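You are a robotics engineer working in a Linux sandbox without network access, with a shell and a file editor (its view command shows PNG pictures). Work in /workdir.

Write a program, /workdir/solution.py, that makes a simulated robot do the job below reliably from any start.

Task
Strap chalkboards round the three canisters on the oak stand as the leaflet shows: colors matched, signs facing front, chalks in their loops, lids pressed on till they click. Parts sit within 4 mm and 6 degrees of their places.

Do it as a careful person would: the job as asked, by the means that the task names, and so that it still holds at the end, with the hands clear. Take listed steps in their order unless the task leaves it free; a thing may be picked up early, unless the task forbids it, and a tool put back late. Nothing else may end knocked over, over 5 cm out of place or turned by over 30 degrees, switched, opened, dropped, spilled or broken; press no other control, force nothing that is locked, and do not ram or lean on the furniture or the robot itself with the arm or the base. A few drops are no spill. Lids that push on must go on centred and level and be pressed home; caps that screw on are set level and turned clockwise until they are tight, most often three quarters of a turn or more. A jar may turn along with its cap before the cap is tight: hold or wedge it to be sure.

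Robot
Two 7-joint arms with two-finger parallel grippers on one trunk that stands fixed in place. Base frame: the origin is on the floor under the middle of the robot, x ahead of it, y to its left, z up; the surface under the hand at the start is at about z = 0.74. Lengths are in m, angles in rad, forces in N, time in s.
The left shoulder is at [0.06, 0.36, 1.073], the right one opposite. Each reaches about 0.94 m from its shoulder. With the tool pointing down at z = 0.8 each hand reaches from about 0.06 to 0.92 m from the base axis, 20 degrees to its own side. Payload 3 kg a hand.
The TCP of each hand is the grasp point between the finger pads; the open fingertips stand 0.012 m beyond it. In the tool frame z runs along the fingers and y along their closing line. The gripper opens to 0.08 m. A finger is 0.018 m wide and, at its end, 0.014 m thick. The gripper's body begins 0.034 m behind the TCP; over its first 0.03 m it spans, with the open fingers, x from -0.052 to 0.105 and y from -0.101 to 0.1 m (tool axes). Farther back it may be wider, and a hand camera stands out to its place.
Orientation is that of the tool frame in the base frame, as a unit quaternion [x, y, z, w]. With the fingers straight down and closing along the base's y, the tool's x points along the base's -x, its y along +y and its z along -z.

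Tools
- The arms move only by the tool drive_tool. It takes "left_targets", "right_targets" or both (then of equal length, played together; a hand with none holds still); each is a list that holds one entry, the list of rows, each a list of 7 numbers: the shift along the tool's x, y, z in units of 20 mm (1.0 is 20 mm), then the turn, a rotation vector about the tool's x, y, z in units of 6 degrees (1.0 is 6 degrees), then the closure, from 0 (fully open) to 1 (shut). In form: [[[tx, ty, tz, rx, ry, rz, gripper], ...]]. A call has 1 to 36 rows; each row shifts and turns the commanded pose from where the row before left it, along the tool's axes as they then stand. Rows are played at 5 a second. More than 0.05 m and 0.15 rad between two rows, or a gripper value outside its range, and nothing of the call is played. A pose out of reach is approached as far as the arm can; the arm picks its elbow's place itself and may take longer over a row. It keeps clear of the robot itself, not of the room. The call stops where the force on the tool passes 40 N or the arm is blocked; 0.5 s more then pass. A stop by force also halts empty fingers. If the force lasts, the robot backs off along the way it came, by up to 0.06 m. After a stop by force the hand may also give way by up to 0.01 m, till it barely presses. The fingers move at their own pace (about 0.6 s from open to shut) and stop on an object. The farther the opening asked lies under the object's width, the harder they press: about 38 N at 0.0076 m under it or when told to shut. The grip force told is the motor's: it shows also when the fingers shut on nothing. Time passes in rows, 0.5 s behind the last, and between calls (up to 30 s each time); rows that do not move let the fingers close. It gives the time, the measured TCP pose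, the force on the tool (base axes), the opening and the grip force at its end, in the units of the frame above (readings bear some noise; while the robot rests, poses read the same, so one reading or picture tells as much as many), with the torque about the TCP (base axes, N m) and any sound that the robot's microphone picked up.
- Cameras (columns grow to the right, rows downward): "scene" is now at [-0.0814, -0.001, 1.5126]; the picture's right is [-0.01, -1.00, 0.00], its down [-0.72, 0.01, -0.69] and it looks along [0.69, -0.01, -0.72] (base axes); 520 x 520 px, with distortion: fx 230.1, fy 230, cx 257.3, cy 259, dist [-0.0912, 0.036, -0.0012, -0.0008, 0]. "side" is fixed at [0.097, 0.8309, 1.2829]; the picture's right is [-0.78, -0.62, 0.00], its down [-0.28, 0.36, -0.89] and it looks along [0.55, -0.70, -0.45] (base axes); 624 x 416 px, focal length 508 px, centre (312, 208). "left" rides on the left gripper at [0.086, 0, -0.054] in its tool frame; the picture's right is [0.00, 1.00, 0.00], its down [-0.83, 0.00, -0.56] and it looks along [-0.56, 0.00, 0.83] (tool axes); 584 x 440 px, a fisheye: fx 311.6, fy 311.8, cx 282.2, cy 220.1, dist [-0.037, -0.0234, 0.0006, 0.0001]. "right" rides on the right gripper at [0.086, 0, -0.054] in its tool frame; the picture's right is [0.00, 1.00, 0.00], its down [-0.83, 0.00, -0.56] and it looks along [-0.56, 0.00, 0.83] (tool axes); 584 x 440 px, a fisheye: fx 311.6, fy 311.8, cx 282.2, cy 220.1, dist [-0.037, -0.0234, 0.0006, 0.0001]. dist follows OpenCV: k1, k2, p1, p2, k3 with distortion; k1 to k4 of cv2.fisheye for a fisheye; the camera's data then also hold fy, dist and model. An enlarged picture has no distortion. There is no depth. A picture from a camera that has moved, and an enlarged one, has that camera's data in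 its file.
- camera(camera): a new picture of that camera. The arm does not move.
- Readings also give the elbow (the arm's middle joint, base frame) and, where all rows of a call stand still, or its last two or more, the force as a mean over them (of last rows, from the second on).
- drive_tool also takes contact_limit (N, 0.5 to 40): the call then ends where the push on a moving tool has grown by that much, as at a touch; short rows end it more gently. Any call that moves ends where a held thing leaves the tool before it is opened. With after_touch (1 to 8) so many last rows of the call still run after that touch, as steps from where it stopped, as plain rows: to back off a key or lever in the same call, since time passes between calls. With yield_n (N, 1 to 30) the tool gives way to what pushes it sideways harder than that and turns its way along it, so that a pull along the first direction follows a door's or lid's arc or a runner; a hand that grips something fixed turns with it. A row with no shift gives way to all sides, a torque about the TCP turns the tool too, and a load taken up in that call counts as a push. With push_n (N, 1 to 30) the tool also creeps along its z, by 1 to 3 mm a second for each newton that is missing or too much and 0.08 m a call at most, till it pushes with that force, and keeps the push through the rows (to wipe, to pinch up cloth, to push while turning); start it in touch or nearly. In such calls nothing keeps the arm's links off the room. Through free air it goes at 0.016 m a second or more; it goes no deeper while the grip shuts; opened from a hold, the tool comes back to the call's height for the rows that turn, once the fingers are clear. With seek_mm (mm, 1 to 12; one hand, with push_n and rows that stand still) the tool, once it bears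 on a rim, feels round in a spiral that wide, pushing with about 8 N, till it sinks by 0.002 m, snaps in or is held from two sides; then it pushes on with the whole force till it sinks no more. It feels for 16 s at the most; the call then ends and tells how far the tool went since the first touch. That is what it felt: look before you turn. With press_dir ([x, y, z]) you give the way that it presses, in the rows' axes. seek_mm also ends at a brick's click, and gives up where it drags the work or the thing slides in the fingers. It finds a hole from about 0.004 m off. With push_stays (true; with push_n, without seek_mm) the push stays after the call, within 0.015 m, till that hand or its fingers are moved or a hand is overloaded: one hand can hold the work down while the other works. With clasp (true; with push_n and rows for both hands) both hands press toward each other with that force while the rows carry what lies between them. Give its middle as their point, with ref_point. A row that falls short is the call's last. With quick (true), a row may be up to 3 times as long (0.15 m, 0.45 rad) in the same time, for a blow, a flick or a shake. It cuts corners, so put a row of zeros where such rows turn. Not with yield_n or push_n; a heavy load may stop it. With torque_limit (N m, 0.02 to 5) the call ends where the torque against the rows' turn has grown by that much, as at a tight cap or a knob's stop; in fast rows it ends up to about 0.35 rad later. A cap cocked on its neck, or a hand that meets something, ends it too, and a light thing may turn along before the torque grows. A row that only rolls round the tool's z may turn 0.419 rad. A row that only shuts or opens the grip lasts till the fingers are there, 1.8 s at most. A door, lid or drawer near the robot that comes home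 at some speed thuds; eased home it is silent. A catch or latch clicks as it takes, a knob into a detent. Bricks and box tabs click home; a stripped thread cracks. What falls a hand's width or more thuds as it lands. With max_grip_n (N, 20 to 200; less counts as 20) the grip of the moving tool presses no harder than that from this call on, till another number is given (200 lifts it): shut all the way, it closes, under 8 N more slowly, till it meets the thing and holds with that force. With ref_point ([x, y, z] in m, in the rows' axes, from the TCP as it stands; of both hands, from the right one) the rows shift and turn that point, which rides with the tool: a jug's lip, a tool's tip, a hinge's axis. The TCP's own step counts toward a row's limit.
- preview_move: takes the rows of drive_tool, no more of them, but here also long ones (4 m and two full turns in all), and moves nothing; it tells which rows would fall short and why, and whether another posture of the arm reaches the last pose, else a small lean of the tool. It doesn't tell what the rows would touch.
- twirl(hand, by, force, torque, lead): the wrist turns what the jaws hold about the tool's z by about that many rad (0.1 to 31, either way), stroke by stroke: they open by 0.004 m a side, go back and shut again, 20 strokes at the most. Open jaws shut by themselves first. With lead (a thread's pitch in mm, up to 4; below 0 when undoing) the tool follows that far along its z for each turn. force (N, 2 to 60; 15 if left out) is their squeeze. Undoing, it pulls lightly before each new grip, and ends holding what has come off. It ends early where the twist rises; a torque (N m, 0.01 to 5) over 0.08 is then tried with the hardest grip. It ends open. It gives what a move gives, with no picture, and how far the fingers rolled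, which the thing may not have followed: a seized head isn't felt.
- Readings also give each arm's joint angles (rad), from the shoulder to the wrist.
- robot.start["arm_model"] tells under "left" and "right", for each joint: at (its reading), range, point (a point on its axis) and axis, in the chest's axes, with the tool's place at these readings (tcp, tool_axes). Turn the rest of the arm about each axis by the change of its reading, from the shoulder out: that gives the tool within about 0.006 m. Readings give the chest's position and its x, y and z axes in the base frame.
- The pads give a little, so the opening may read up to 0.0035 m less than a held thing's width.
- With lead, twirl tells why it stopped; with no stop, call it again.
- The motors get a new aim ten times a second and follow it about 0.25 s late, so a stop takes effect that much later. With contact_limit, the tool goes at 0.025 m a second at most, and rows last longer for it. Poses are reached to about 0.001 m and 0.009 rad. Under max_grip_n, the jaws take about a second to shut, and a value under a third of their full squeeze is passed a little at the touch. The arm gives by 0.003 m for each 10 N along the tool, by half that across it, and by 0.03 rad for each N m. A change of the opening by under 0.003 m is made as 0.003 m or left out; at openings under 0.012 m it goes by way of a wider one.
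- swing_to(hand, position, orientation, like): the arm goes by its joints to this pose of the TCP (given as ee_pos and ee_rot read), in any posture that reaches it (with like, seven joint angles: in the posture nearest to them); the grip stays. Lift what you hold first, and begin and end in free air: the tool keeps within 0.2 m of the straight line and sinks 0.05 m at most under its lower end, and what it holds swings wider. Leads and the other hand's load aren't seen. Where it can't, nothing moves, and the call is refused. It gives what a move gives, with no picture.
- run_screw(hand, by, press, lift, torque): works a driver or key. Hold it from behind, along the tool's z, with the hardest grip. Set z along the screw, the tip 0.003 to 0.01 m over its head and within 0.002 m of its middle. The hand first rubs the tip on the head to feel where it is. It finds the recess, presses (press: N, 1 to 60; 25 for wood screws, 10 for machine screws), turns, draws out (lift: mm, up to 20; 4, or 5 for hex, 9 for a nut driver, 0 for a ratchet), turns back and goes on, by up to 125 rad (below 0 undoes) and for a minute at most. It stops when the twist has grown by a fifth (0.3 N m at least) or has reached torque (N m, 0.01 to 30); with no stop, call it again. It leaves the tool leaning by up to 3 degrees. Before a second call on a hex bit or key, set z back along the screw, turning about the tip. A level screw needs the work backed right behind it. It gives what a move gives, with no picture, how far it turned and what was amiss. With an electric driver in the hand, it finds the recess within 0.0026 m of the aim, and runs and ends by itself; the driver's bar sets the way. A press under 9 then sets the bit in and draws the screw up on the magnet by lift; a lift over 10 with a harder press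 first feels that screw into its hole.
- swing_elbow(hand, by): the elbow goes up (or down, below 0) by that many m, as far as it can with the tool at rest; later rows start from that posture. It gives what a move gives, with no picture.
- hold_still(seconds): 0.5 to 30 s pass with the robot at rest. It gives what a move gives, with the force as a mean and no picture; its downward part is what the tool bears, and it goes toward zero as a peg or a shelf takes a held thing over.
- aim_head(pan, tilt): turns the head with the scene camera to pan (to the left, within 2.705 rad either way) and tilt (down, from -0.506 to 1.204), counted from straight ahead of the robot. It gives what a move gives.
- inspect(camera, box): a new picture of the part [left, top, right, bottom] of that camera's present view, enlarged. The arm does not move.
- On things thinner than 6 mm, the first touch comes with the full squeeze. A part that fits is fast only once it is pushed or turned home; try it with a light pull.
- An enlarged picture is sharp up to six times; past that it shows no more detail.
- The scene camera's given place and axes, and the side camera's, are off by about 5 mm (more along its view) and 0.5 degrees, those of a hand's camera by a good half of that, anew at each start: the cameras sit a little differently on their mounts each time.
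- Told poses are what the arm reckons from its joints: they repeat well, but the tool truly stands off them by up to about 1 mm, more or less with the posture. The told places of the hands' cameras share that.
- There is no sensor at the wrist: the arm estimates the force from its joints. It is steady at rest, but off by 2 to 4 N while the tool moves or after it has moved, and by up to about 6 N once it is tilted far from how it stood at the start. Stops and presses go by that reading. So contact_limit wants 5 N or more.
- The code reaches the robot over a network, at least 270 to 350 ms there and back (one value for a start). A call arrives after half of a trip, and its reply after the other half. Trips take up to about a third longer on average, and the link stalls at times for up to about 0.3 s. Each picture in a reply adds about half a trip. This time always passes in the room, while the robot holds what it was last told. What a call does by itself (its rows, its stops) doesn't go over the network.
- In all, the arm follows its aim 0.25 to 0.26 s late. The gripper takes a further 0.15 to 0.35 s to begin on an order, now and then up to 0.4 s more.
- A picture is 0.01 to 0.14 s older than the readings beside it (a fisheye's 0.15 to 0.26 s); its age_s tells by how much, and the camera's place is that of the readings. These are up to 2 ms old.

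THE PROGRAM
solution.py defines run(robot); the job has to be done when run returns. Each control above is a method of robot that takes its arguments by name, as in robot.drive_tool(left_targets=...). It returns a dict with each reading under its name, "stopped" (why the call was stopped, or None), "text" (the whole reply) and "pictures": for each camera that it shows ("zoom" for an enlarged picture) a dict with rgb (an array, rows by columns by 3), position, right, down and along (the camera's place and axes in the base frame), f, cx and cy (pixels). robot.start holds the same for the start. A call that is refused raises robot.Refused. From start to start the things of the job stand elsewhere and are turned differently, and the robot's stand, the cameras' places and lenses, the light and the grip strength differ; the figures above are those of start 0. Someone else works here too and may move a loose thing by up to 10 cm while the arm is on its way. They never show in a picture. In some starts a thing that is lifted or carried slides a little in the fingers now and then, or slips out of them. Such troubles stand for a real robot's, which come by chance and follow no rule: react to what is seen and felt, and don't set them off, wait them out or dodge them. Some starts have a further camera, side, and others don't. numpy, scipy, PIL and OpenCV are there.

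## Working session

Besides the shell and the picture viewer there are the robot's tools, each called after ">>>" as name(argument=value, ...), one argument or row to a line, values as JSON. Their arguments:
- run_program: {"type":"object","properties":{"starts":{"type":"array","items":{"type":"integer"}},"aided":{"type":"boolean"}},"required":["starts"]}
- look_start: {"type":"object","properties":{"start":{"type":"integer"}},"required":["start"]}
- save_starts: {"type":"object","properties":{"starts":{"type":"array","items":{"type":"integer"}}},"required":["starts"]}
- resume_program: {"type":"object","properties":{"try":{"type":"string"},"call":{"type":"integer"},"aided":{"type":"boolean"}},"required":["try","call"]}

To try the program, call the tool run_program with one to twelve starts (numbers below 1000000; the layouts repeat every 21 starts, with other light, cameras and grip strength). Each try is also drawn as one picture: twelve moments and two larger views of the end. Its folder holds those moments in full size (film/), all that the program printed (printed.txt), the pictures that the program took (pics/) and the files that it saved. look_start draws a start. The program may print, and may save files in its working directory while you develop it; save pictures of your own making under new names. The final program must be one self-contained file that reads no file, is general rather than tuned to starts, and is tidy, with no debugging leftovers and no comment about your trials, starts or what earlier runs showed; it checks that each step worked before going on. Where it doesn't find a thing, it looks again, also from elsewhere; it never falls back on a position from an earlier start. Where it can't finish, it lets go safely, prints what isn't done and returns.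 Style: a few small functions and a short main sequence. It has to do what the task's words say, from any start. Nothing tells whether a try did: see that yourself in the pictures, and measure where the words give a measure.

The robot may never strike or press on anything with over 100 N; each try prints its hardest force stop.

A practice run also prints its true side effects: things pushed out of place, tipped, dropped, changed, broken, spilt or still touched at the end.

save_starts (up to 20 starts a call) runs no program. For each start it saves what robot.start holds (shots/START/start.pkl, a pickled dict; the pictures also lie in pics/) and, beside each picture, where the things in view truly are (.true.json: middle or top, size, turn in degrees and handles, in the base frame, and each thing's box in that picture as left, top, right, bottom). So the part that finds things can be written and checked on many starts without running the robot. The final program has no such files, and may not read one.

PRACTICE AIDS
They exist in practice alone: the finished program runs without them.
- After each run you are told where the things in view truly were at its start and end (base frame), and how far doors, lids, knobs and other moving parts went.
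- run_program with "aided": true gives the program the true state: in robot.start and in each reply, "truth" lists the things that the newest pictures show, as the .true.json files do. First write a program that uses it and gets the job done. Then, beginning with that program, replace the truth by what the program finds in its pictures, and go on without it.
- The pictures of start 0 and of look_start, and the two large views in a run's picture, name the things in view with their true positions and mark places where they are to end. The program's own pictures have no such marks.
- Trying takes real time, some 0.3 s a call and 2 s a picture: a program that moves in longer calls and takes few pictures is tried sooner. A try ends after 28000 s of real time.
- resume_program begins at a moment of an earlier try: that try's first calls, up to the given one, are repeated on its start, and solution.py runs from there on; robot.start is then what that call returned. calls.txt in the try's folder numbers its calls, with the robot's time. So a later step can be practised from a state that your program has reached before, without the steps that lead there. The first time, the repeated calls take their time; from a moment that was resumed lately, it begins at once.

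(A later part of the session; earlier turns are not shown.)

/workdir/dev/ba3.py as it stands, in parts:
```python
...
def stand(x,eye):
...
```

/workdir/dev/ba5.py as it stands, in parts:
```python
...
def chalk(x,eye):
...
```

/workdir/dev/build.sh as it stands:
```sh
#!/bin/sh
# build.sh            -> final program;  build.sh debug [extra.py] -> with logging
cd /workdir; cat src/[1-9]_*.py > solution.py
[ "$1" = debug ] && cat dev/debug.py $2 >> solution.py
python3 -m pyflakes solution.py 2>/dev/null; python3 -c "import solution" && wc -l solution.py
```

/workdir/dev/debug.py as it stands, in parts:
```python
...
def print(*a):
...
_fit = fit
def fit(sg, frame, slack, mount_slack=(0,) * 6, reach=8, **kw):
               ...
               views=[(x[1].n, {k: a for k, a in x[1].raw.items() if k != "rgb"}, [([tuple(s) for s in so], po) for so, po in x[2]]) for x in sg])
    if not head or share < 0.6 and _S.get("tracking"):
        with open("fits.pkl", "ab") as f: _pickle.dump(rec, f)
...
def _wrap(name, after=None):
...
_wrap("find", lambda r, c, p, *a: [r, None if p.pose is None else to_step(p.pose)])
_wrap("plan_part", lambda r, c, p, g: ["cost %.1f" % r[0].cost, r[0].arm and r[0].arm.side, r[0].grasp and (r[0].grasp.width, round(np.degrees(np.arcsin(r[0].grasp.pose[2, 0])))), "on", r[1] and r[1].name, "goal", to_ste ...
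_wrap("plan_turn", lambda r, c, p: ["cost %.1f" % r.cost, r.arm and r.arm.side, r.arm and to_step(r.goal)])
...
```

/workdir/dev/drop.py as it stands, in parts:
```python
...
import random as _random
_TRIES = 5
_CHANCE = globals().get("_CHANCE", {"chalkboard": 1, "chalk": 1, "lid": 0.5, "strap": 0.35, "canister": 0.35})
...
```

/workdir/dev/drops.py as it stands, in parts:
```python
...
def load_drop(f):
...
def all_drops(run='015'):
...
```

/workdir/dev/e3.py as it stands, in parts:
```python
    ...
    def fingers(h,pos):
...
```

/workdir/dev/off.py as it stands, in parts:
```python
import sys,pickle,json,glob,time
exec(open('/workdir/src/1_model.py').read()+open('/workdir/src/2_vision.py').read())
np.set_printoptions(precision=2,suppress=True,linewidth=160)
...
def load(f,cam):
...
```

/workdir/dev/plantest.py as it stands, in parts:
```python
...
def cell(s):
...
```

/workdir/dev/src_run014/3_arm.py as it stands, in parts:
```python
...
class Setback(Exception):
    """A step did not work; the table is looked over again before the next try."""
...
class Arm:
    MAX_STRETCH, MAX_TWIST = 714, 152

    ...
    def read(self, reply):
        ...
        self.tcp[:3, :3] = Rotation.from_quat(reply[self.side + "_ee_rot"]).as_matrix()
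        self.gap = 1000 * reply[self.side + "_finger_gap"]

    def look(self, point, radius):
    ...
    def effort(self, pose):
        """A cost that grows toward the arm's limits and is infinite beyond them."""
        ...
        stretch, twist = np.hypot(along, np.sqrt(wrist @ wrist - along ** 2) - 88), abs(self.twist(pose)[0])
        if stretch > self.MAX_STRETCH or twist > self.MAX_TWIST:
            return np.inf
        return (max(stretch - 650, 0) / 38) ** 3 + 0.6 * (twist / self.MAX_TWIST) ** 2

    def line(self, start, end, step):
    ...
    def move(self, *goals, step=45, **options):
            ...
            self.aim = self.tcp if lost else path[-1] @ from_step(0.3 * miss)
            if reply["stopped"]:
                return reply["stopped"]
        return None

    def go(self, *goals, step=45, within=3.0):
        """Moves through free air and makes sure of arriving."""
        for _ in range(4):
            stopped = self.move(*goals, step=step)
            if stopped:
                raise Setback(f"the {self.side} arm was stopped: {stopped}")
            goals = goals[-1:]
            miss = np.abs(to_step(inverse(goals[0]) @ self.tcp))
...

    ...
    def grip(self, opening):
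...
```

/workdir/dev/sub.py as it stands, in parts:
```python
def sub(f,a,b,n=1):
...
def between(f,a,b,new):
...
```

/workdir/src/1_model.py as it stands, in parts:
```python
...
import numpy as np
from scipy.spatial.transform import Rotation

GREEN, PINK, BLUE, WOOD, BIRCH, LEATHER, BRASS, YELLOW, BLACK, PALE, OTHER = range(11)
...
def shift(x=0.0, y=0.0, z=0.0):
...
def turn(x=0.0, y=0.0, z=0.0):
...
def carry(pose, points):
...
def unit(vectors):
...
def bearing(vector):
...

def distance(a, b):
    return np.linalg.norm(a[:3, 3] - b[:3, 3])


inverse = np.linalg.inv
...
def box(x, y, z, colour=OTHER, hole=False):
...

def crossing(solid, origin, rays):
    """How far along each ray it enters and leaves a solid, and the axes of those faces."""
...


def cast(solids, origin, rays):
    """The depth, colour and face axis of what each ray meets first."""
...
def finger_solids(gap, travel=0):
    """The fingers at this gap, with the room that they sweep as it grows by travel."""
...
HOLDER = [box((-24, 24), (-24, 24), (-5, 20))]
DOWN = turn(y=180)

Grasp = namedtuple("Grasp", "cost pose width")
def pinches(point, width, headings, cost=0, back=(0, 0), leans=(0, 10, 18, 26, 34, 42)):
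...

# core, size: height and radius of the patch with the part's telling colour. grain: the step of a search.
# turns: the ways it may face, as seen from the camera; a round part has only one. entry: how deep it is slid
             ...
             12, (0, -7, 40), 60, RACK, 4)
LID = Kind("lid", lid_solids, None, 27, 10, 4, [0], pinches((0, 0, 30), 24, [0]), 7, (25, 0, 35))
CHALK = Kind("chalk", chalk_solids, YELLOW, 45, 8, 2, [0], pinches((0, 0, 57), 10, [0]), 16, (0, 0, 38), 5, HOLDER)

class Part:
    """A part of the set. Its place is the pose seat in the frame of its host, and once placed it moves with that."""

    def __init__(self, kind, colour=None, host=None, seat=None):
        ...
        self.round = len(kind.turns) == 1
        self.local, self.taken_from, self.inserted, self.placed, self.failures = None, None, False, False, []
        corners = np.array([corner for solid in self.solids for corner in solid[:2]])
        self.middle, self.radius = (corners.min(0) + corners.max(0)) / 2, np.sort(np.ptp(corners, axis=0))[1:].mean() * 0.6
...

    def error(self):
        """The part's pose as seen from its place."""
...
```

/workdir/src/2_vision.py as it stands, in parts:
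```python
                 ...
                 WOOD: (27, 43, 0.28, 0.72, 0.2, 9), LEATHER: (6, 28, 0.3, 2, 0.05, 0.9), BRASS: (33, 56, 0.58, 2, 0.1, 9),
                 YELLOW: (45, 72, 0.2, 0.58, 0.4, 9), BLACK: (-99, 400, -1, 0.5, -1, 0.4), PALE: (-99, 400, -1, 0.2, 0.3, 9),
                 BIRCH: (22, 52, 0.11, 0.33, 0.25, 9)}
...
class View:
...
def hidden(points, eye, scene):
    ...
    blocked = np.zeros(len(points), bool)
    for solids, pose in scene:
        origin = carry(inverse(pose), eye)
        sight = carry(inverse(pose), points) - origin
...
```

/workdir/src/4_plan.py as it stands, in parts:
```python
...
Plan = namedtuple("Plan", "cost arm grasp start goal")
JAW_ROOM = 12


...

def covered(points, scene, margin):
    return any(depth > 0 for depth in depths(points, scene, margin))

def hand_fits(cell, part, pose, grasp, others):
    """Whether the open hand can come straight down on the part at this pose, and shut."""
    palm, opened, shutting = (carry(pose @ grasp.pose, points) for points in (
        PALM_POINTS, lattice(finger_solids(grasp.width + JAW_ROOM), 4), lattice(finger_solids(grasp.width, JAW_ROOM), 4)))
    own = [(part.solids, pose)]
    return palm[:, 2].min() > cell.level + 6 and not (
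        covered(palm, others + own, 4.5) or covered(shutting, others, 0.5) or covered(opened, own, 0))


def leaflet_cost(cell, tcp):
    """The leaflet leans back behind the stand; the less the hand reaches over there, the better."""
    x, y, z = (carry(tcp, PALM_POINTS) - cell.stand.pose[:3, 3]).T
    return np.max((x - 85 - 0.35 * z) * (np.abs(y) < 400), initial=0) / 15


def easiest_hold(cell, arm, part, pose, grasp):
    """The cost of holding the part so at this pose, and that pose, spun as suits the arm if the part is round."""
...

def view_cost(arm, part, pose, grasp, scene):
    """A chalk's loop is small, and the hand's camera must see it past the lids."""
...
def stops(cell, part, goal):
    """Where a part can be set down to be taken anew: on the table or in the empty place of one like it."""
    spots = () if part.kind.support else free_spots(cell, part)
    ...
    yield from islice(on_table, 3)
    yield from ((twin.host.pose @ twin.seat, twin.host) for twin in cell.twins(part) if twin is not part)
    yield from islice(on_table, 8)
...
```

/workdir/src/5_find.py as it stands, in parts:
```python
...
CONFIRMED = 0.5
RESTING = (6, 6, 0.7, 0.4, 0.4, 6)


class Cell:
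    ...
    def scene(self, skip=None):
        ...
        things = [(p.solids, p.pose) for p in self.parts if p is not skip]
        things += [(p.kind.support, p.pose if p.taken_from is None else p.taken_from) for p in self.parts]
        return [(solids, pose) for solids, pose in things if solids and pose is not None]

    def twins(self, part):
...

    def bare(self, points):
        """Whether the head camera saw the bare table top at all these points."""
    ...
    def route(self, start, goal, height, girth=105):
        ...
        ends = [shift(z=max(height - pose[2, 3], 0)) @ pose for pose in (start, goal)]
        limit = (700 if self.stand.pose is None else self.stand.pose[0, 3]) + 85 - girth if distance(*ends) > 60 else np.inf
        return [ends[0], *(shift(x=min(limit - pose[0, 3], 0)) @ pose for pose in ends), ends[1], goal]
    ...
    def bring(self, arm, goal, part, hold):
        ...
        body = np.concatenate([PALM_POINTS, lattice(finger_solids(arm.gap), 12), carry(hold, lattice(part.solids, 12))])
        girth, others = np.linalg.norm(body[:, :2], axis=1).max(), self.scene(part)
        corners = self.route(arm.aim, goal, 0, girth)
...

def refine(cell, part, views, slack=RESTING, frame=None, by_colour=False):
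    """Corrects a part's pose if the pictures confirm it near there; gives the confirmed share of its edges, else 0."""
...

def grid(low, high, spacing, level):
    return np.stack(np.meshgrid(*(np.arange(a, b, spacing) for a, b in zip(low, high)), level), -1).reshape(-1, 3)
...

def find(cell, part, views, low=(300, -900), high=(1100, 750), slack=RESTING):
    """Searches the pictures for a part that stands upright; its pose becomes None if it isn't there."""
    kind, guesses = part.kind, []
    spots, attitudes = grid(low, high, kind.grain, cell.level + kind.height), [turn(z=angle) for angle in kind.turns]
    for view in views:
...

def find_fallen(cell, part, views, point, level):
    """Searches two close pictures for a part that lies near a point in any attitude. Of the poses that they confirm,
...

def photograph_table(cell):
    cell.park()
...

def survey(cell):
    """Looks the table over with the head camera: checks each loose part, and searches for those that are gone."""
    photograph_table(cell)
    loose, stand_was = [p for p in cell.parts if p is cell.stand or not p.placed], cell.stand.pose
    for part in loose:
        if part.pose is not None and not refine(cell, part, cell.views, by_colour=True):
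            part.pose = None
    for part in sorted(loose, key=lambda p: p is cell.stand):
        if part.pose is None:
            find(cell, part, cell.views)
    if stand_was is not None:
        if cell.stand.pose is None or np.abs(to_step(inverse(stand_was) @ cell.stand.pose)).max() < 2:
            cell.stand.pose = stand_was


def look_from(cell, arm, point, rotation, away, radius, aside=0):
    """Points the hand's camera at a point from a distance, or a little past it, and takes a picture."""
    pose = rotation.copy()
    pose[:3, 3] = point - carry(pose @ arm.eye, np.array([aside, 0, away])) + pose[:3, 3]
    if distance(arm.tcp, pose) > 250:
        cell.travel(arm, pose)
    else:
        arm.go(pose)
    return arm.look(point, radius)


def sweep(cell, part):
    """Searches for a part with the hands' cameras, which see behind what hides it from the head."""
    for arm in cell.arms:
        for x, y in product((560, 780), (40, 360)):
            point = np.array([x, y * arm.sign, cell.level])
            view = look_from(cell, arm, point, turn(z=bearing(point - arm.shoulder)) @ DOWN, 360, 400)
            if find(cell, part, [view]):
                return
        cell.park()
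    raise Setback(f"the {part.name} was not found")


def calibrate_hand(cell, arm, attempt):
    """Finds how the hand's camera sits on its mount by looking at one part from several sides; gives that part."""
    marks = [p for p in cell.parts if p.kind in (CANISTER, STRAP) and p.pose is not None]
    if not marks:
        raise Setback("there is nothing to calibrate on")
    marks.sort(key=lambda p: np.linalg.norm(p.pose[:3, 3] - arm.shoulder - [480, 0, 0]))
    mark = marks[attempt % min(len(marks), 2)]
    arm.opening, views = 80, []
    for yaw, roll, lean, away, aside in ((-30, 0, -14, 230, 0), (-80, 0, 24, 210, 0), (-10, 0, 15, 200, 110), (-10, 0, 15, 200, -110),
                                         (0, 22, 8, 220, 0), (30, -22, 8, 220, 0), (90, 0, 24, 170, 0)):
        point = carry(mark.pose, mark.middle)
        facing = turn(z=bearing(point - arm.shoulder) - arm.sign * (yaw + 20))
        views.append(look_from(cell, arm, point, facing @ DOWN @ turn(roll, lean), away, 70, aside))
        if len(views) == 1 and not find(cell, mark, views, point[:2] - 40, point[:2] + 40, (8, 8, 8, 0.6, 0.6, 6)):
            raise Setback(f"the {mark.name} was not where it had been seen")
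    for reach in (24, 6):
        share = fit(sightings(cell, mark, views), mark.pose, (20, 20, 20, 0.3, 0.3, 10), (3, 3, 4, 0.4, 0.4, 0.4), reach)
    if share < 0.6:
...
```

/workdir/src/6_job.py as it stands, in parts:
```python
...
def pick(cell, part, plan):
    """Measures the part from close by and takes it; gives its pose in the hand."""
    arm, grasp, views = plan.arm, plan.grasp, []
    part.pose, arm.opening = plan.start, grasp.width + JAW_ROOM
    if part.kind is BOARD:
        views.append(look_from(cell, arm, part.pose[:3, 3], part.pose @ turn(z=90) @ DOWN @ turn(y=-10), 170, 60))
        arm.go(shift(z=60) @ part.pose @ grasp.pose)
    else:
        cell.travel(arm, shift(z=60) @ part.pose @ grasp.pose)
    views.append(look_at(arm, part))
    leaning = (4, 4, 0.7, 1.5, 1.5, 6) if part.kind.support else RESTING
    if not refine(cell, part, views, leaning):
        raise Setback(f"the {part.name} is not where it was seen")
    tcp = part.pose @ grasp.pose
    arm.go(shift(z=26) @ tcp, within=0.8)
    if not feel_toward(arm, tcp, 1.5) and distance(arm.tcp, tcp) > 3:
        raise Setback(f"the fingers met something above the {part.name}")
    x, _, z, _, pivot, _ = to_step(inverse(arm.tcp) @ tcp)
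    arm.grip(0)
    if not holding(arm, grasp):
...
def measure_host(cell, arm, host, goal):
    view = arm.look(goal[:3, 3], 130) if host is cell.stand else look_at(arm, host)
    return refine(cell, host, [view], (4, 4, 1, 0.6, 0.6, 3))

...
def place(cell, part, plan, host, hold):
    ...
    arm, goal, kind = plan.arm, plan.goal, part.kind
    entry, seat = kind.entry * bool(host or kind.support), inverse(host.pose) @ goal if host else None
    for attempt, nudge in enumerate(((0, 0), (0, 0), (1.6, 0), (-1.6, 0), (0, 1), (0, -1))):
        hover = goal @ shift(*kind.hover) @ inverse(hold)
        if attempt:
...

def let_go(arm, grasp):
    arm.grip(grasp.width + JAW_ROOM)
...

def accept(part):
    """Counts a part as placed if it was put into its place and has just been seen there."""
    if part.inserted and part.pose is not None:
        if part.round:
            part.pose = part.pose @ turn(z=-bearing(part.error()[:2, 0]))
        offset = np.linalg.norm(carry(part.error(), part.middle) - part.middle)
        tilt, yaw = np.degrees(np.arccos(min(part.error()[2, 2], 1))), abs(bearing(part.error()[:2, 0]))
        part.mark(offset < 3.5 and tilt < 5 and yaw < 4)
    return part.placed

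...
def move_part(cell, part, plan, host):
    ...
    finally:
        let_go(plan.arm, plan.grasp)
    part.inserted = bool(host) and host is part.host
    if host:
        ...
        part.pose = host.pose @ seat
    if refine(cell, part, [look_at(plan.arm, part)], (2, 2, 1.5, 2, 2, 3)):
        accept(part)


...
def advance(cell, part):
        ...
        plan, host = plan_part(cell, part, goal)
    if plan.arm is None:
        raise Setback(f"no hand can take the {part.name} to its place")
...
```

```bash
cd /workdir; export OMP_NUM_THREADS=1; cp -r src dev/src_ctx5
cat dev/heads.py; cat > /tmp/t.py <<'E'
exec(open('/workdir/dev/drops.py').read())
F=all_drops()
def grown(solids,m): return [s._replace(low=s.low-m,high=s.high+m) for s in solids if not s.hole]
def traces(cell,part,views,near):
    spots=grid((300,-900),(1100,750),4,cell.level+10)
    alike=[(grown(p.solids,5),p.pose) for p in cell.parts if p is not part and p.colour==part.colour and p.pose is not None]
    hits=np.zeros(len(spots),bool)
    for view in views:
        eye=view.pose[:3,3]; i=np.flatnonzero(view.read(view.colours,part.colour,view.project(spots))>0.5)
        hits[i[~hidden(2*spots[i]-eye,eye,alike)]]=True
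    H=spots[hits]; out=[]
    from scipy.spatial import cKDTree
    if not len(H): return out
    n=cKDTree(H).query_ball_point(H,20,return_length=True)
    score=np.minimum(n,20)/(1+np.linalg.norm(H[:,:2]-near[:2],axis=1)/100)**2
    while score.max()>0 and len(out)<6:
        k=score.argmax(); out.append((H[k],n[k])); score[np.linalg.norm(H-H[k],axis=1)<90]=0
    return out
for i,f in enumerate(F):
    c,p,h,r=load_drop(f); ctr=np.array(r['truth']['centre'])*1e3; t=time.time()
    o=traces(c,p,c.views,r['where'])
    print(i,p.name,'slip dist %.0f'%np.linalg.norm(ctr[:2]-r['where'][:2]),' '.join('%.0f/%d'%(np.linalg.norm(x[:2]-ctr[:2]),n) for x,n in o),'%.1fs'%(time.time()-t))
E
python3 /tmp/t.py
```

```text
# heads(run) -> list of triples of head views (calibrated mount), offline Cell
import sys; sys.path.insert(0,"/workdir/dev")
import sys,re,ast,glob,json,time,pickle
exec(''.join(open(f).read() for f in sorted(glob.glob('/workdir/src/[1-9]*.py'))))
np.set_printoptions(precision=2,suppress=True,linewidth=200)
exec(open('/workdir/dev/off.py').read().split('\n',3)[3])
def fake_arm(side):
    a=Arm.__new__(Arm); a.side=side; a.sign=1 if side=='left' else -1; a.shoulder=np.array([60,360*a.sign,1073.]); a.eye=shift(86,0,-54)@turn(y=-34)@turn(z=90); return a
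def heads(run):
    log=open(run+'/log.txt').read(); m=re.findall(r'mount scene \[(.*?)\]',log)
    cam=Cam(); cam.name='scene'
    if m: cam.mount=from_step(np.array(m[-1].split(),float))
    cam.white=palest(cv2.imread(sorted(glob.glob(run+'/pics/*_scene.png'))[1])[...,::-1])
    fs=[f for f in sorted(glob.glob(run+'/pics/*_zoom.json'),key=lambda f:int(f.split('/')[-1].split('_')[0])) if json.load(open(f))['position'][2]>1.4]
    return cam,[fs[i:i+3] for i in range(0,len(fs)-2,3)]
def view(f,cam):
    p=json.load(open(f)); p['rgb']=cv2.imread(f[:-4]+'png')[...,::-1].copy(); v=View(p,cam); v.rgb=p['rgb']; return v
def offline(cam,fs):
    c=Cell.__new__(Cell); c.parts=canister_set(); c.stand=c.parts[0]; c.level=740.; c.arms=[fake_arm('left'),fake_arm('right')]; c.head=cam
    c.views=[view(f,cam) for f in fs]; return c
def final(run):
    return ast.literal_eval([l for l in open(run+'/log.txt') if 'FINAL' in l][0].split('FINAL')[1].strip())
0 canister (green) slip dist 106 46/40 95/36 49/55 340/7 0.0s
1 canister (green) slip dist 89 46/23 95/42 48/42 346/8 0.0s
2 canister (pink) slip dist 168 39/37 93/43 51/57 119/39 346/8 0.0s
3 canister (pink) slip dist 234 66/34 131/40 50/29 553/6 0.0s
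4 canister (green) slip dist 78 44/36 87/45 47/37 361/4 0.0s
5 chalk (pink) slip dist 77 29/23 149/20 514/30 553/26 421/7 466/9 0.0s
6 chalk (blue) slip dist 37 41/21 53/36 116/21 561/24 391/9 596/26 0.0s
7 chalk (blue) slip dist 37 7/20 383/26 424/26 144/4 209/3 530/7 0.0s
8 chalk (blue) slip dist 48 49/22 490/25 281/7 527/26 350/4 440/6 0.0s
9 chalk (blue) slip dist 35 25/20 151/22 501/23 522/22 381/9 377/8 0.0s
10 chalk (pink) slip dist 11 9/38 384/21 334/12 504/24 506/20 550/23 0.0s
11 chalk (green) slip dist 16 15/28 253/10 647/22 506/12 162/2 703/20 0.0s
12 chalk (pink) slip dist 9 3/35 119/23 506/21 371/12 521/22 581/37 0.0s
13 chalk (blue) slip dist 23 18/21 201/9 274/5 332/7 422/5 469/5 0.0s
14 chalk (blue) slip dist 41 31/20 124/20 402/20 484/23 355/11 526/9 0.0s
15 chalkboard (pink) slip dist 136 357/11 0.0s
16 chalkboard (blue) slip dist 62 407/4 0.0s
17 chalkboard (blue) slip dist 78 381/4 0.0s
18 chalkboard (blue) slip dist 57 61/18 439/6 0.0s
19 chalkboard (blue) slip dist 89 24/20 312/4 0.0s
20 chalkboard (blue) slip dist 52 33/20 362/3 0.0s
21 chalkboard (pink) slip dist 58 33/20 505/6 0.0s
22 chalkboard (blue) slip dist 58 34/22 381/2 0.0s
23 chalkboard (green) slip dist 49 59/22 427/4 0.0s
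24 chalkboard (pink) slip dist 34 31/20 298/11 0.0s
25 chalkboard (blue) slip dist 36 352/3 0.0s
26 chalkboard (blue) slip dist 70 35/19 363/3 0.0s
27 lid (green) slip dist 25 21/24 568/3 0.0s
28 strap (pink) slip dist 60 46/37 46/40 72/30 178/15 205/9 355/13 0.0s
29 strap (green) slip dist 59 42/35 65/31 54/35 175/18 196/9 273/10 0.0s
30 strap (pink) slip dist 80 37/43 72/35 165/21 191/13 263/12 405/21 0.0s
```

```bash
cd /workdir; python3 - <<'E'
import pickle,glob
s=pickle.load(open(sorted(glob.glob('shots/*/start.pkl'))[0],'rb'))
m=s['arm_model']['right']
print(type(m), list(m) if isinstance(m,dict) else len(m))
import json; print(json.dumps(m,default=lambda a:a.tolist()))
E
grep -h "drive [lr]" runs/014_start*/log.txt | grep -o "\] gap [0-9.]* \[.*\]" | sed 's/.*\[//; s/\]//' | python3 -c "
import sys,numpy as np
a=np.array([l.split() for l in sys.stdin if len(l.split())==7],float); print(a.min(0),a.max(0))"
```

```text
<class 'dict'> ['at', 'range', 'point', 'axis', 'slides', 'tcp', 'tool_axes']
{"at": [0.2597, -0.16284, 0.10105, 2.50751, 0.02286, 0.79622, 0.34348], "range": [[-2.86234, 2.86234], [-1.72788, 1.72788], [-2.86234, 2.86234], [0.10472, 3.03687], [-2.86234, 2.86234], [-0.57596, 3.12414], [-3.64774, 2.07694]], "point": [[0.06, -0.36, 0.0], [0.06, -0.36, 0.0], [0.0105, -0.3732, 0.3118], [0.0866, -0.3443, 0.3251], [0.3988, -0.2307, 0.1155], [0.3988, -0.2307, 0.1155], [0.4816, -0.2011, 0.0085]], "axis": [[0.0, 0.0, 1.0], [-0.2568, 0.9665, 0.0], [-0.1566, -0.0416, 0.9868], [-0.3516, 0.936, -0.0163], [0.673, 0.2406, -0.6994], [-0.3366, 0.9416, 0.0], [0.0001, 0.0001, -1.0]], "slides": [false, false, false, false, false, false, false], "tcp": [0.4817, -0.2011, -0.0915], "tool_axes": [[-1.0, 0.0001, -0.0001], [0.0001, 1.0, 0.0001], [0.0001, 0.0001, -1.0]]}
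[-0.4 -0.5 -0.7  0.4 -1.   0.2 -3.1] [0.9 1.4 0.6 2.6 1.4 1.4 1.8]
```

```bash
cd /workdir; export OMP_NUM_THREADS=1; cat > /tmp/e.py <<'E'
import sys; sys.path.insert(0,'/workdir/dev')
from sub import *
M,V,A,P,F,J=['src/'+n for n in ('1_model.py','2_vision.py','3_arm.py','4_plan.py','5_find.py','6_job.py')]
# ---- model
sub(M,"from scipy.spatial.transform import Rotation","from scipy.spatial import KDTree\nfrom scipy.spatial.transform import Rotation")
sub(M,'''def crossing(solid''','''def grown(solids, margin):
    """The solids made larger by a margin, their holes reaching up to the new top."""
    return [s._replace(high=s.high + [0, 0, margin]) if s.hole else s._replace(low=s.low - margin, high=s.high + margin)
            for s in solids]


def crossing(solid''')
sub(M,'''DOWN = turn(y=180)
''','''TABLE = [box((-2000, 2000), (-2000, 2000), (-40, 0))]
DOWN = turn(y=180)
''')
sub(M,'''# core, size: height''','''def chalk_grasps():
    """By the top or, to lift it from lying flat, aslant with the corners of the fingers."""
    aslant = [Grasp(6 + abs(lean) / 10, shift(10.7 * np.sign(lean), 0, z) @ DOWN @ turn(y=lean), 10)
              for lean, z in product((-50, -58, -66, 62, 70), (54, 58))]
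    return pinches((0, 0, 57), 10, [0]) + aslant


# core, size: height''')
sub(M,"[0], pinches((0, 0, 57), 10, [0]), 16,","[0], chalk_grasps(), 16,")
sub(M,'''        self.local, self.taken_from, self.inserted, self.placed, self.failures = None, None, False, False, []
''','''        self.symmetries = [turn(z=spin) for spin in (range(0, 360, 15) if self.round else [0])]
        if kind is CHALK:
            self.symmetries += [shift(z=self.solids[0].high[2]) @ turn(x=180) @ spin for spin in self.symmetries]
        self.local, self.taken_from, self.left_at = None, None, None
        self.inserted, self.placed, self.failures = False, False, []
''')
sub(M,'''    def error(self):''','''    def way_out(self, pose):
        """The direction in which the open fingers leave the part: along its axis, but always upward from a chalk."""
        return np.array([0, 0, 1.0]) if self.kind is CHALK else pose[:3, 2]

    def error(self):''')
sub(M,'''in the frame of its host, and once placed it moves with that."""''','''in the frame of its host, and once placed it moves with that.
    taken_from is where it first stood, and left_at where a hand last had it, as long as it isn't sure to be there."""''')
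# ---- vision
sub(V,"BLACK: (-99, 400, -1, 0.5, -1, 0.4)","BLACK: (-99, 400, -1, 0.5, -1, 0.46)")
# ---- arm
sub(A,"MAX_STRETCH, MAX_TWIST = 714, 152","MAX_STRETCH, MAX_TWIST, MAX_TILT = 714, 152, 72")
sub(A,'''        self.gap = 1000 * reply[self.side + "_finger_gap"]
''','''        self.gap, self.force = 1000 * reply[self.side + "_finger_gap"], np.linalg.norm(reply[self.side + "_contact_force"])
''')
sub(A,'''        if stretch > self.MAX_STRETCH or twist > self.MAX_TWIST:
            return np.inf
        return (max(stretch - 650, 0) / 38) ** 3 + 0.6 * (twist / self.MAX_TWIST) ** 2
''','''        tilt = 180 - slant(pose)
        if stretch > self.MAX_STRETCH or twist > self.MAX_TWIST or tilt > self.MAX_TILT:
            return np.inf
        return (max(stretch - 650, 0) / 38) ** 3 + 0.6 * (twist / self.MAX_TWIST) ** 2 + (max(tilt - 45, 0) / 15) ** 2
''')
sub(M,'''def distance(a, b):''','''def slant(pose):
    """How far a pose's z is from upright."""
    return np.degrees(np.arccos(np.clip(pose[2, 2], -1, 1)))


def distance(a, b):''')
sub(A,'''            if reply["stopped"]:
                return reply["stopped"]
        return None
''','''            if reply["stopped"]:
                return reply["stopped"]
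            if lost and first + 36 < len(poses):
                return "it lost its way"
        return None
''')
sub(A,'''            if stopped:
                raise Setback(f"the {self.side} arm was stopped: {stopped}")
''','''            if stopped or self.force > 18:
                raise Setback(f"the {self.side} arm was stopped: {stopped or 'it met something'}")
''')
# ---- plan
between(P,"    for solids, pose in scene:\n        grown =","def covered",'''    for solids, pose in ((grown(solids, margin), pose) for solids, pose in scene):
        size = np.linalg.norm(np.abs([corner for s in solids for corner in s[:2]]).max(0))
        above = carry(inverse(pose), points[np.linalg.norm(points[:, :2] - pose[:2, 3], axis=1) < size] + [0, 0, 300])
        if len(above):
            yield 300 - cast(solids, above, np.tile(-pose[2, :3], (len(above), 1)))[0].min()


''')
between(P,"def hand_fits","def leaflet_cost",'''def hand_fits(cell, part, pose, grasp, others):
    """Whether the open hand can come down, slide onto the part at this pose, and shut."""
    palm, opened, shutting = (carry(grasp.pose, points) for points in (
        PALM_POINTS, lattice(finger_solids(grasp.width + JAW_ROOM), 4), lattice(finger_solids(grasp.width, JAW_ROOM), 4)))
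    own, others, way = [(part.solids, np.eye(4))], others + cell.table, part.way_out(pose)
    steps = [shift(*back * way) @ pose for back in ((0, RUN_UP / 2, RUN_UP) if way[2] < 0.99 else [0])]
    return not (any(covered(carry(step, palm), others, 4.5) or covered(carry(step, shutting), others, 0.5) for step in steps)
                or covered(palm, own, 4.5) or covered(opened, own, 0))


''')
sub(P,"JAW_ROOM = 12\n","JAW_ROOM = 12  # how much wider than a part the fingers open\nRUN_UP = 26  # from how far off they slide onto it\n")
between(P,"def easiest_hold","def view_cost",'''def hover_over(part, pose):
    x, y, z = part.kind.hover
    return shift(z=z) @ pose @ shift(x, y)


def easiest_hold(cell, arm, part, pose, grasp):
    """The cost of holding the part so at this pose, and that pose, spun as suits the arm if the part is round."""
    others, spun = cell.scene(part), [pose @ symmetry for symmetry in part.symmetries]
    options = [(max(arm.effort(p @ grasp.pose), arm.effort(hover_over(part, p) @ grasp.pose)), p) for p in spun]
    options = [(cost + leaflet_cost(cell, p @ grasp.pose) + view_cost(arm, part, p, grasp, others), p)
               for cost, p in options if cost < np.inf]
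    for cost, p in sorted(options, key=lambda option: option[0]):
        if hand_fits(cell, part, p, grasp, others):
            return cost, p
    return np.inf, pose


''')
sub(P,"for twin in cell.twins(part) if twin is not part)","for twin in cell.twins(part) if twin is not part and twin.host.placed)\n    if part.kind.support and slant(part.pose) > 10 and part.taken_from is not None:\n        yield part.taken_from, None")
sub(P,"Where a part can be set down to be taken anew: on the table or in the empty place of one like it.","Where a part can be set down to be taken anew: on the table, in the empty place of one like it, or in its holder.")
# ---- find
sub(F,"RESTING = (6, 6, 0.7, 0.4, 0.4, 6)\n","RESTING = (6, 6, 0.7, 0.4, 0.4, 6)\nTABLE_AREA = (300, -900), (1100, 750)\n")
sub(F,'''        things += [(p.kind.support, p.pose if p.taken_from is None else p.taken_from) for p in self.parts]
        return [(solids, pose) for solids, pose in things if solids and pose is not None]
''','''        supports = [(p.kind.support, p.pose if p.taken_from is None else p.taken_from) for p in self.parts if p.kind.support]
        things += [(solids, pose) for solids, pose in supports if pose is not None and slant(pose) < 10]
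        return [(solids, pose) for solids, pose in things if pose is not None]

    @property
    def table(self):
        return [(TABLE, shift(z=self.level))]

    @property
    def back(self):
        """How far off the leaflet may begin; it leans back behind the stand."""
        return (700 if self.stand.pose is None else self.stand.pose[0, 3]) + 85
''')
sub(F,"limit = (700 if self.stand.pose is None else self.stand.pose[0, 3]) + 85 - girth if","limit = self.back - girth if")
sub(F,"girth, others = np.linalg.norm(body[:, :2], axis=1).max(), self.scene(part)","girth, others = np.linalg.norm(body[:, :2], axis=1).max(), self.scene(part) + self.table")
between(P,"def leaflet_cost","def hover_over",'''def leaflet_cost(cell, tcp):
    """The less the hand reaches over to where the leaflet leans, the better."""
    x, y, z = (carry(tcp, PALM_POINTS) - [cell.back, *cell.stand.pose[1:3, 3]]).T
    return np.max((x - 0.35 * z) * (np.abs(y) < 400), initial=0) / 15


''')
between(F,"def refine(","def grid(",'''def refine(cell, part, views, slack=RESTING, frame=None, by_colour=False, within=5):
    """Corrects a part's pose if the pictures confirm it near there; gives the confirmed share of its edges, else 0."""
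    before = part.pose
    reach = int(np.clip(within / views[0].pixel_size(before[:3, 3]), 6, 16))
    frame = shift(*before[:3, 3]) if frame is None else frame
    share = fit(sightings(cell, part, views), frame, slack, reach=reach, by_colour=by_colour)
    if share < CONFIRMED:
        part.pose = before
    return share * (share >= CONFIRMED)


def measure(cell, part, views, slack=RESTING):
    """Refines a pose from close by. One rim is easily taken for the next, so a middling fit is tried from round about."""
    before = part.pose
    fits = [(refine(cell, part, views, slack), part.pose)]
    for x, y in ((2, 0), (-2, 0), (0, 2), (0, -2)) if fits[0][0] < 0.75 else ():
        part.pose = shift(x, y) @ before
        fits.append((refine(cell, part, views, slack, within=2), part.pose))
    share, part.pose = max(fits, key=lambda result: result[0])
    return share


''')
sub(F,"def find(cell, part, views, low=(300, -900), high=(1100, 750), slack=RESTING):","def find(cell, part, views, area=TABLE_AREA, slack=RESTING):")
sub(F,"grid(low, high, kind.grain,","grid(*area, kind.grain,")
sub(F,"find(cell, mark, views, point[:2] - 40, point[:2] + 40, (8,","find(cell, mark, views, (point[:2] - 40, point[:2] + 40), (8,")
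between(F,"def find_fallen(","def photograph_table",'''def find_fallen(cell, part, views, point, guesses):
    """Searches close pictures for a part that lies near a point in any attitude, on the table or up on other things."""
    paints, attitudes = list({solid.colour for solid in part.solids} - {PALE}), list(tumbles(part))
    area, best, best_pose = (point[:2] - 120, point[:2] + 120), 0.58, None
    trials = [(views[0], pose) for pose in guesses + ([part.pose] if find(cell, part, views, area) else [])]
    for height in (5, 45, 85, 115):
        spots = grid(*area, 5, cell.level + height)
        for view in views:
            likely = spots[coloured(view, paints, part.radius, spots + [0, 0, 15])]
            trials += [(view, pose) for _, pose in search(part, view, likely, attitudes, 5)]
        while trials:
            view, part.pose = trials.pop()
            for seen in ([view], views, views):
                frame = shift(*carry(part.pose, part.middle))
                share = fit(sightings(cell, part, seen), frame, (8, 8, 12, 10, 10, 10), reach=16, by_colour=True)
            if share > best and unclaimed(cell, part, part.pose):
                best, best_pose = share, part.pose
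        if best > 0.78:
            break
    part.pose = best_pose
    return best_pose is not None


def traces(cell, part, views, near):
    """The few places where pictures show the part's colour and no known part explains it, those near a point first."""
    spots, found = grid(*TABLE_AREA, 4, cell.level + 10), []
    alike = [(grown(p.solids, 5), p.pose) for p in cell.parts if p is not part and p.colour == part.colour and p.pose is not None]
    for view in views:
        eye, hits = view.pose[:3, 3], spots[view.read(view.colours, part.colour, view.project(spots)) > 0.5]
        found.append(hits[~hidden(2 * hits - eye, eye, alike)])
    spots, places = np.concatenate(found), []
    size = np.minimum(KDTree(spots).query_ball_point(spots, 20, return_length=True), 20)
    weight = size * (size > 5) / (100 + np.linalg.norm((spots - near)[:, :2], axis=1)) ** 2
    while len(places) < 2 and weight.any():
        places.append(spots[weight.argmax()])
        weight[np.linalg.norm(spots - places[-1], axis=1) < 100] = 0
    return places


''')
between(F,"def look_from(","def calibrate_hand",'''def look_from(cell, arm, point, rotation, away, radius, aside=0):
    """Points the hand's camera at a point from a distance, or a little past it, and takes a picture."""
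    pose = rotation.copy()
    pose[:3, 3] = point - carry(pose @ arm.eye, np.array([aside, 0, away])) + pose[:3, 3]
    for _ in range(30):
        if arm.effort(pose) > 4 or pose[0, 3] > cell.back:
            pose[:2, 3] += 15 * unit((arm.shoulder - pose[:3, 3])[:2])
    if distance(arm.tcp, pose) > 250:
        cell.travel(arm, pose)
    else:
        arm.go(pose)
    return arm.look(point, radius)


def look_down(cell, point, rolls, away, radius):
    """Pictures of a point that the nearer hand takes from above, rolled to one side or the other."""
    arm = min(cell.arms, key=lambda arm: np.linalg.norm(point - arm.shoulder))
    facing, arm.opening = turn(z=bearing(point - arm.shoulder) - 20 * arm.sign) @ DOWN, 80
    views = [look_from(cell, arm, point, facing @ turn(roll, 18), away, radius) for roll in rolls]
    cell.park()
    return views


def leads(cell, part, guesses):
    """Points near which a lost part may lie, the likeliest first. The last ones come from going over the table
    with the hands' cameras, which see behind what hides it from the head."""
    near = np.array([*((600, 0) if part.left_at is None else part.left_at[:2]), cell.level + 10])
    yield from (carry(pose, part.middle) for pose in guesses)
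    yield from sorted([*traces(cell, part, cell.views, near), near], key=lambda point: np.linalg.norm(point - near) or 170)
    for x, y in product((cell.back - 240, cell.back - 30), (-430, -140, 140, 430)):
        views = look_down(cell, np.array([x, y, cell.level]), [0], 380, 400)
        if find(cell, part, views):
            yield carry(part.pose, part.middle)
        yield from traces(cell, part, views, np.array([x, y, cell.level]))[:1]


def hunt(cell, part):
    """Finds a part that may have fallen: looks from two sides at each lead, and again if the part lies well off it."""
    guesses, tried = [part.host.pose @ part.seat] if part.inserted else [], []
    guesses += [] if part.pose is None else [part.pose]
    for point in leads(cell, part, guesses):
        if all(np.linalg.norm(point - other) > 70 for other in tried):
            tried.append(point)
            if find_fallen(cell, part, look_down(cell, point, (20, -20), 280, 130), point, guesses):
                middle = carry(part.pose, part.middle)
                if np.linalg.norm(middle - point) < 50 or find_fallen(
                        cell, part, look_down(cell, middle, (20, -20), 250, 100), middle, [part.pose]):
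                    return
    raise Setback(f"the {part.name} was not found")


''')
# ---- job
between(J,"    arm, grasp, views = plan.arm","    x, _, z, _, pivot",'''    arm, grasp, views = plan.arm, plan.grasp, []
    part.pose, arm.opening = plan.start, grasp.width + JAW_ROOM
    run_up = shift(*RUN_UP * part.way_out(part.pose))
    if part.kind is BOARD:
        edge_on = turn(z=bearing(part.pose[:2, 0]) + 90) @ DOWN @ turn(y=-10)
        views.append(look_from(cell, arm, part.pose[:3, 3], edge_on, 170, 60))
        arm.go(shift(z=34) @ run_up @ part.pose @ grasp.pose)
    else:
        cell.travel(arm, shift(z=34) @ run_up @ part.pose @ grasp.pose)
    views.append(look_at(arm, part))
    if not measure(cell, part, views, (4, 4, 0.7, 1.5, 1.5, 6) if part.kind.support else RESTING):
        raise Setback(f"the {part.name} is not where it was seen")
    tcp = part.pose @ grasp.pose
    arm.go(run_up @ tcp, within=0.8)
    if not feel_toward(arm, tcp, 1.5) and distance(arm.tcp, tcp) > 3:
        raise Setback(f"the fingers met something above the {part.name}")
''')
sub(J,"return refine(cell, host, [view], (4, 4, 1, 0.6, 0.6, 3))","return measure(cell, host, [view], (4, 4, 1, 0.6, 0.6, 3))")
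sub(J,"hover = goal @ shift(*kind.hover) @ inverse(hold)","hover = hover_over(part, goal) @ inverse(hold)")
sub(J,"entry, seat = kind.entry * bool(host or kind.support), ","entry, seat = kind.entry * bool(host or kind.support and slant(goal) < 10), ")
between(J,"def let_go","def accept",'''def let_go(arm, part, grasp):
    way = part.way_out(arm.tcp @ inverse(grasp.pose))
    arm.grip(grasp.width + JAW_ROOM)
    arm.go(shift(*5 * way) @ arm.aim, shift(*RUN_UP * way + [0, 0, 30]) @ arm.aim, step=15)


''')
sub(J,"shift(*5 * way) @ arm.aim, shift(*RUN_UP * way + [0, 0, 30]) @ arm.aim, step=15)","*(shift(*offset) @ arm.aim for offset in (5 * way, RUN_UP * way, RUN_UP * way + [0, 0, 30])), step=15)")
sub(J,'''        tilt, yaw = np.degrees(np.arccos(min(part.error()[2, 2], 1))), abs(bearing(part.error()[:2, 0]))
        part.mark(offset < 3.5 and tilt < 5 and yaw < 4)
''','''        part.mark(offset < 3.5 and slant(part.error()) < 5 and abs(bearing(part.error()[:2, 0])) < 4)
''')
sub(J,'''        if part.round:
            part.pose = part.pose @ turn(z=-bearing(part.error()[:2, 0]))
''','''        if part.round:
            part.pose = min((part.pose @ symmetry for symmetry in part.symmetries), key=slant)
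            part.pose = part.pose @ turn(z=-bearing(part.error()[:2, 0]))
''')
sub(J,"        let_go(plan.arm, plan.grasp)\n","        part.left_at = plan.arm.tcp[:3, 3]\n        let_go(plan.arm, part, plan.grasp)\n")
sub(J,'''    if refine(cell, part, [look_at(plan.arm, part)], (2, 2, 1.5, 2, 2, 3)):
        accept(part)
''','''    if measure(cell, part, [look_at(plan.arm, part)], (2, 2, 1.5, 2, 2, 3)) and (accept(part) or not part.inserted):
        part.left_at = None
''')
between(J,"    survey(cell)\n    if accept(part)","    if plan.arm is None",'''    survey(cell)
    if part.left_at is not None or all(twin.pose is None for twin in cell.twins(part)):
        hunt(cell, part)
    if part is cell.stand:
        part.placed = part.pose[0, 1] > 0.7
    if accept(part):
        return True
    if part is cell.stand:
        plan, host = plan_turn(cell, part), None
    else:
        goal = shift(z=part.kind.drop) @ part.host.pose @ part.seat
        if part.left_at is None:
            choose_twin(cell, part, goal)
        plan, host = plan_part(cell, part, goal)
''')
# ---- dev
sub('dev/debug.py','_wrap("plan_part"','_wrap("find_fallen", lambda r, c, p, v, pt, g: [r, "at", pt, None if p.pose is None else (carry(p.pose, p.middle), "tilt %.0f" % slant(p.pose), "share %.2f" % _fit(sightings(c, p, v), p.pose, (0,) * 6, by_colour=True))])\n_wrap("plan_part"')
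sub('dev/debug.py','if not head or share < 0.6 and _S.get("tracking"):','if not head and slack != (8, 8, 12, 10, 10, 10):')
sub('dev/plantest.py',"    def bare(","    table=[(TABLE,shift(z=740))]\n    back=property(lambda s:s.stand.pose[0,3]+85)\n    def bare(")
E
python3 /tmp/e.py && dev/build.sh && (python3 dev/plantest.py 0 1 2 3 4 5 6 7 8 9 > /tmp/p1 & python3 dev/plantest.py 10 11 12 13 14 15 16 17 18 19 > /tmp/p2; wait; cat /tmp/p1 /tmp/p2)
```

```text
1271 solution.py
 0 l+00/0.0 l-26/4.5 l-18/2.5 | r+26/4.6 r+10/1.2 r+00L/2.3>r+00/0.7 | l+00/0.0 l+00/0.0 r+00/0.0 | l+26/5.5 l+10/1.0 l+26/3.9 | l-10/0.5 r-10/0.5 r+00/0.0 11
 1 l+00/0.0 l-10/0.7 r-18/2.9 | r+10/1.2>>l+00/1.0 r+10/1.3 r+26/9.7 | l+00/0.0 l+00/0.2 r+00/0.0 | l+18/2.1 l+18/1.9 l+26/4.4 | l-10/0.7 r-10/0.9 r+00/0.0 15
 2 r-10/0.5 l-18/3.7>r+00/0.0 r+00/0.0 | r+00/0.9 r+00/0.8 r+00L/2.3 | r+00/0.1 r+00/0.0 r+00/0.0 | l+26/4.2 r+26/4.2 l+00/0.0>r+00/0.0 | r-10/0.5 r+00/0.0 r+00/0.0 9
 3 l+00/0.0 l+00/0.0 r+00/0.0 | r+10/1.4 r+00/0.8 r+18/2.9 | l+00/0.0 r+00/0.0 r+00/0.0 | l+00/0.3 l+00/0.6 l+18/2.0 | l+00/0.2 r+00/0.0 r+00/0.0 6
 4 l+00/0.0 l-18/1.8 r+00/0.0 | r+10/1.1 r+10L/2.8 r+18/4.7 | l+00/0.0 r+00/0.0 r+00/0.0 | l+10/0.8 l+18/2.8 l+00/0.0>r+00/0.0 | r-10/0.6 r+00/0.0 r+00/0.0 8
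 5 l+00/0.2 l-18/3.0 r+00/0.0 | r+10/1.8 r+00/0.8 r+00W/5.2>r+00/0.6 | l-10/0.5 r+00/0.0 r+00/0.0 | l+18/2.4 l+26/4.1 l+00/0.0>r+00/0.4 | r-18/1.8 r-10/0.5 r+00/0.1 13
 6 l+00/0.0 l+00/0.1 r+00/0.0 | r+00/0.6 r+00/8.2 r+18/9.2 | l+00/0.0 r+00/0.0 r+00/0.0 | l-18/3.5 l+10/1.0 l+18/3.6 | r+00/0.1 r+00/0.0 r+00/0.0 17
 7 l+00/0.0 l-10/1.4 r-18/2.3 | r+18/2.7>l+00/0.7 r+10/2.4 r+10L/6.2 | l+00/0.0 l-10/0.7 r+00/0.3 | l+26/6.6 l+18/2.3 l+00/0.0>r+18/3.7 | l-10/0.9 r-18/2.6 r-10/0.9 12
 8 r+00/0.0 l-18/3.5 r+00/0.0 | r-10/1.3 r+00L/2.1 r+00L/6.8 | r+00/0.1 r+00/0.1 r+00/0.1 | l+18/7.2 r+00/0.1 r+26/6.6 | r+00/0.0 r+00/0.0 r+00/0.0 8
 9 l+00/0.0 l-10/1.5 r+00/0.0 | r+00/0.8 r+00L/2.3 r+18L/9.1 | l+00/0.0 r+00/0.0 r+00/0.1 | l-10/3.7 r+10/1.4 l+00/0.0>r+00/0.0 | r+00/0.0 r+00/0.0 r+00/0.0 16
10 l+00/0.3 l-18/3.3 r+00/0.2 | r+18/2.4 r+00/1.1 r+18/3.1 | l+00/0.0 r+00/0.2 r+00/0.0 | l+10/1.5 l+26/4.3 l+00/0.0>r+18/2.6 | l-18/1.9 r-10/0.7 r-10/0.4 8
11 r+00/0.1 l-18/2.9 r+00/0.0 | r+00/0.7 r+00L/2.2 r-18W/5.7>r+00/0.6 | r+00/0.0 r+00/0.0 r+00/0.0 | l-18/1.6 r+18/3.1 l+00/0.0>r+00/0.0 | r-10/0.4 r+00/0.0 r+00/0.0 14
12 l+00/0.0 l+00/0.0 r+00/0.0 | r+00/0.8 r+10/2.5 r+00L/2.5 | l+00/0.0 r+00/0.0 r+00/0.0 | l+00/0.2 l+00/0.5 l+18/2.7 | l+00/0.0 r+00/0.0 r+00/0.0 7
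13 l-18/2.6 l-42/16.8 r+00/0.0 | r+10/1.2 r+00L/4.5 r-18/9.9 | r-10/0.7 r+00/0.0 r+00/0.0 | l+26/4.7 r+26/4.2 l+00/0.0>r+10/0.8 | r-10/1.5 r-10/0.5 r-10/0.5 16
14 l+00/0.0 l-10/0.6 r+00/0.1 | r+10/1.5 r+00/0.8 r+18/3.6 | l+00/0.0 r+00/0.0 r+00/0.0 | l+10/1.2 l+10/1.8 l+34/6.9 | l-10/0.5 r-10/0.4 r+00/0.0 7
15 l+00/0.0 l-10/1.3 r+00/0.0 | r+00/0.7 r+00/0.8 r+10/1.3 | r+00/0.0 r+00/0.0 r+00/0.0 | l+10/1.1 l+18/2.3 l+00/0.0>r+00/0.0 | r+00/0.3 r+00/0.0 r+00/0.0 6
16 l-10/1.1 l-34/6.9 r+00/0.1 | r+10/2.2 r-10/2.7 r+00L/2.3 | l-10/0.6 r+00/0.0 r+00/0.0 | l+18/2.3 l+26/6.1 l+00/0.0>r+10/1.1 | r-18/1.8 r-10/0.5 r+00/0.0 9
17 r-10/0.5 l-34/10.8 r+00/0.0 | r+00/0.9 r+18/2.8 r+00/8.2 | r+00/0.1 r+00/0.0 r+00/0.0 | l+18/2.4 l+26/3.9 l+00/0.0>r+00/0.0 | r+00/0.3 r+00/0.0 r+00/0.0 13
18 l+00/0.0 l-10/0.5 r-10/0.9 | r+18/2.3 r+00/0.7 r+18/6.4 | l+00/0.0 l+00/0.0 r+00/0.0 | l-10/0.6 l+00/0.2 l+18/2.1 | l+00/0.0 r-10/0.4 r+00/0.0 9
19 l+00/0.0 l-18/1.7 r+00/0.0 | r+00/0.8 r+00/0.9 r-18/16.3 | r+00/0.0 r+00/0.0 r+00/0.1 | l-18/3.6 l+18/2.4 l+00/0.0>r+00/0.1 | r+00/0.0 r+00/0.0 r+00/0.0 14
```

```bash
cd /workdir; export OMP_NUM_THREADS=1; (python3 dev/headtest.py runs/014_start{10,11,14,15,16,17,18,19,3,5} > /tmp/p1 2>&1 & python3 dev/headtest.py runs/015_start{1,12,2,4,7,9} runs/012_start{0,13,6,8} > /tmp/p2 2>&1; wait; cat /tmp/p1 /tmp/p2)
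```

```text
014_start10 0 28s []
014_start10 1 28s []
014_start11 0 25s []
014_start11 1 24s []
014_start14 0 24s []
014_start14 1 26s []
014_start15 0 24s []
014_start15 1 27s ['strap (green) 70/1']
014_start16 0 27s ['strap (pink) 26/-1', 'strap (blue) 24/0']
014_start16 1 28s []
014_start17 0 27s []
014_start17 1 27s []
014_start18 0 26s []
014_start18 1 26s []
014_start19 0 27s []
014_start19 1 27s []
/014_start3 0 27s []
/014_start3 1 26s []
/014_start5 0 27s []
/014_start5 1 27s []
/015_start1 0 28s []
/015_start1 1 28s ['canister (blue) 62/0']
015_start12 0 25s []
015_start12 1 24s []
/015_start2 0 22s ['chalkboard (blue) 7/-13']
/015_start2 1 23s []
/015_start4 0 27s []
/015_start4 1 27s []
/015_start7 0 27s []
/015_start7 1 27s []
/015_start9 0 27s []
/015_start9 1 27s []
/012_start0 0 27s []
/012_start0 1 27s []
012_start13 0 29s []
012_start13 1 28s []
/012_start6 0 27s []
/012_start6 1 27s []
/012_start8 0 25s []
/012_start8 1 25s []
```

```bash
cd /workdir; sed -i 's/^_TRIES = 5/_TRIES = globals().get("_TRIES", 5)/' dev/drop.py; cat > /tmp/x.py <<'E'
_RECORD=False; _TRIES=6; _CHANCE={"chalkboard":0,"chalk":0.7,"lid":0.3,"strap":0.6,"canister":0.6}
E
cat /tmp/x.py dev/drop.py > /tmp/y.py; dev/build.sh debug /tmp/y.py
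```

```text
1405 solution.py
```

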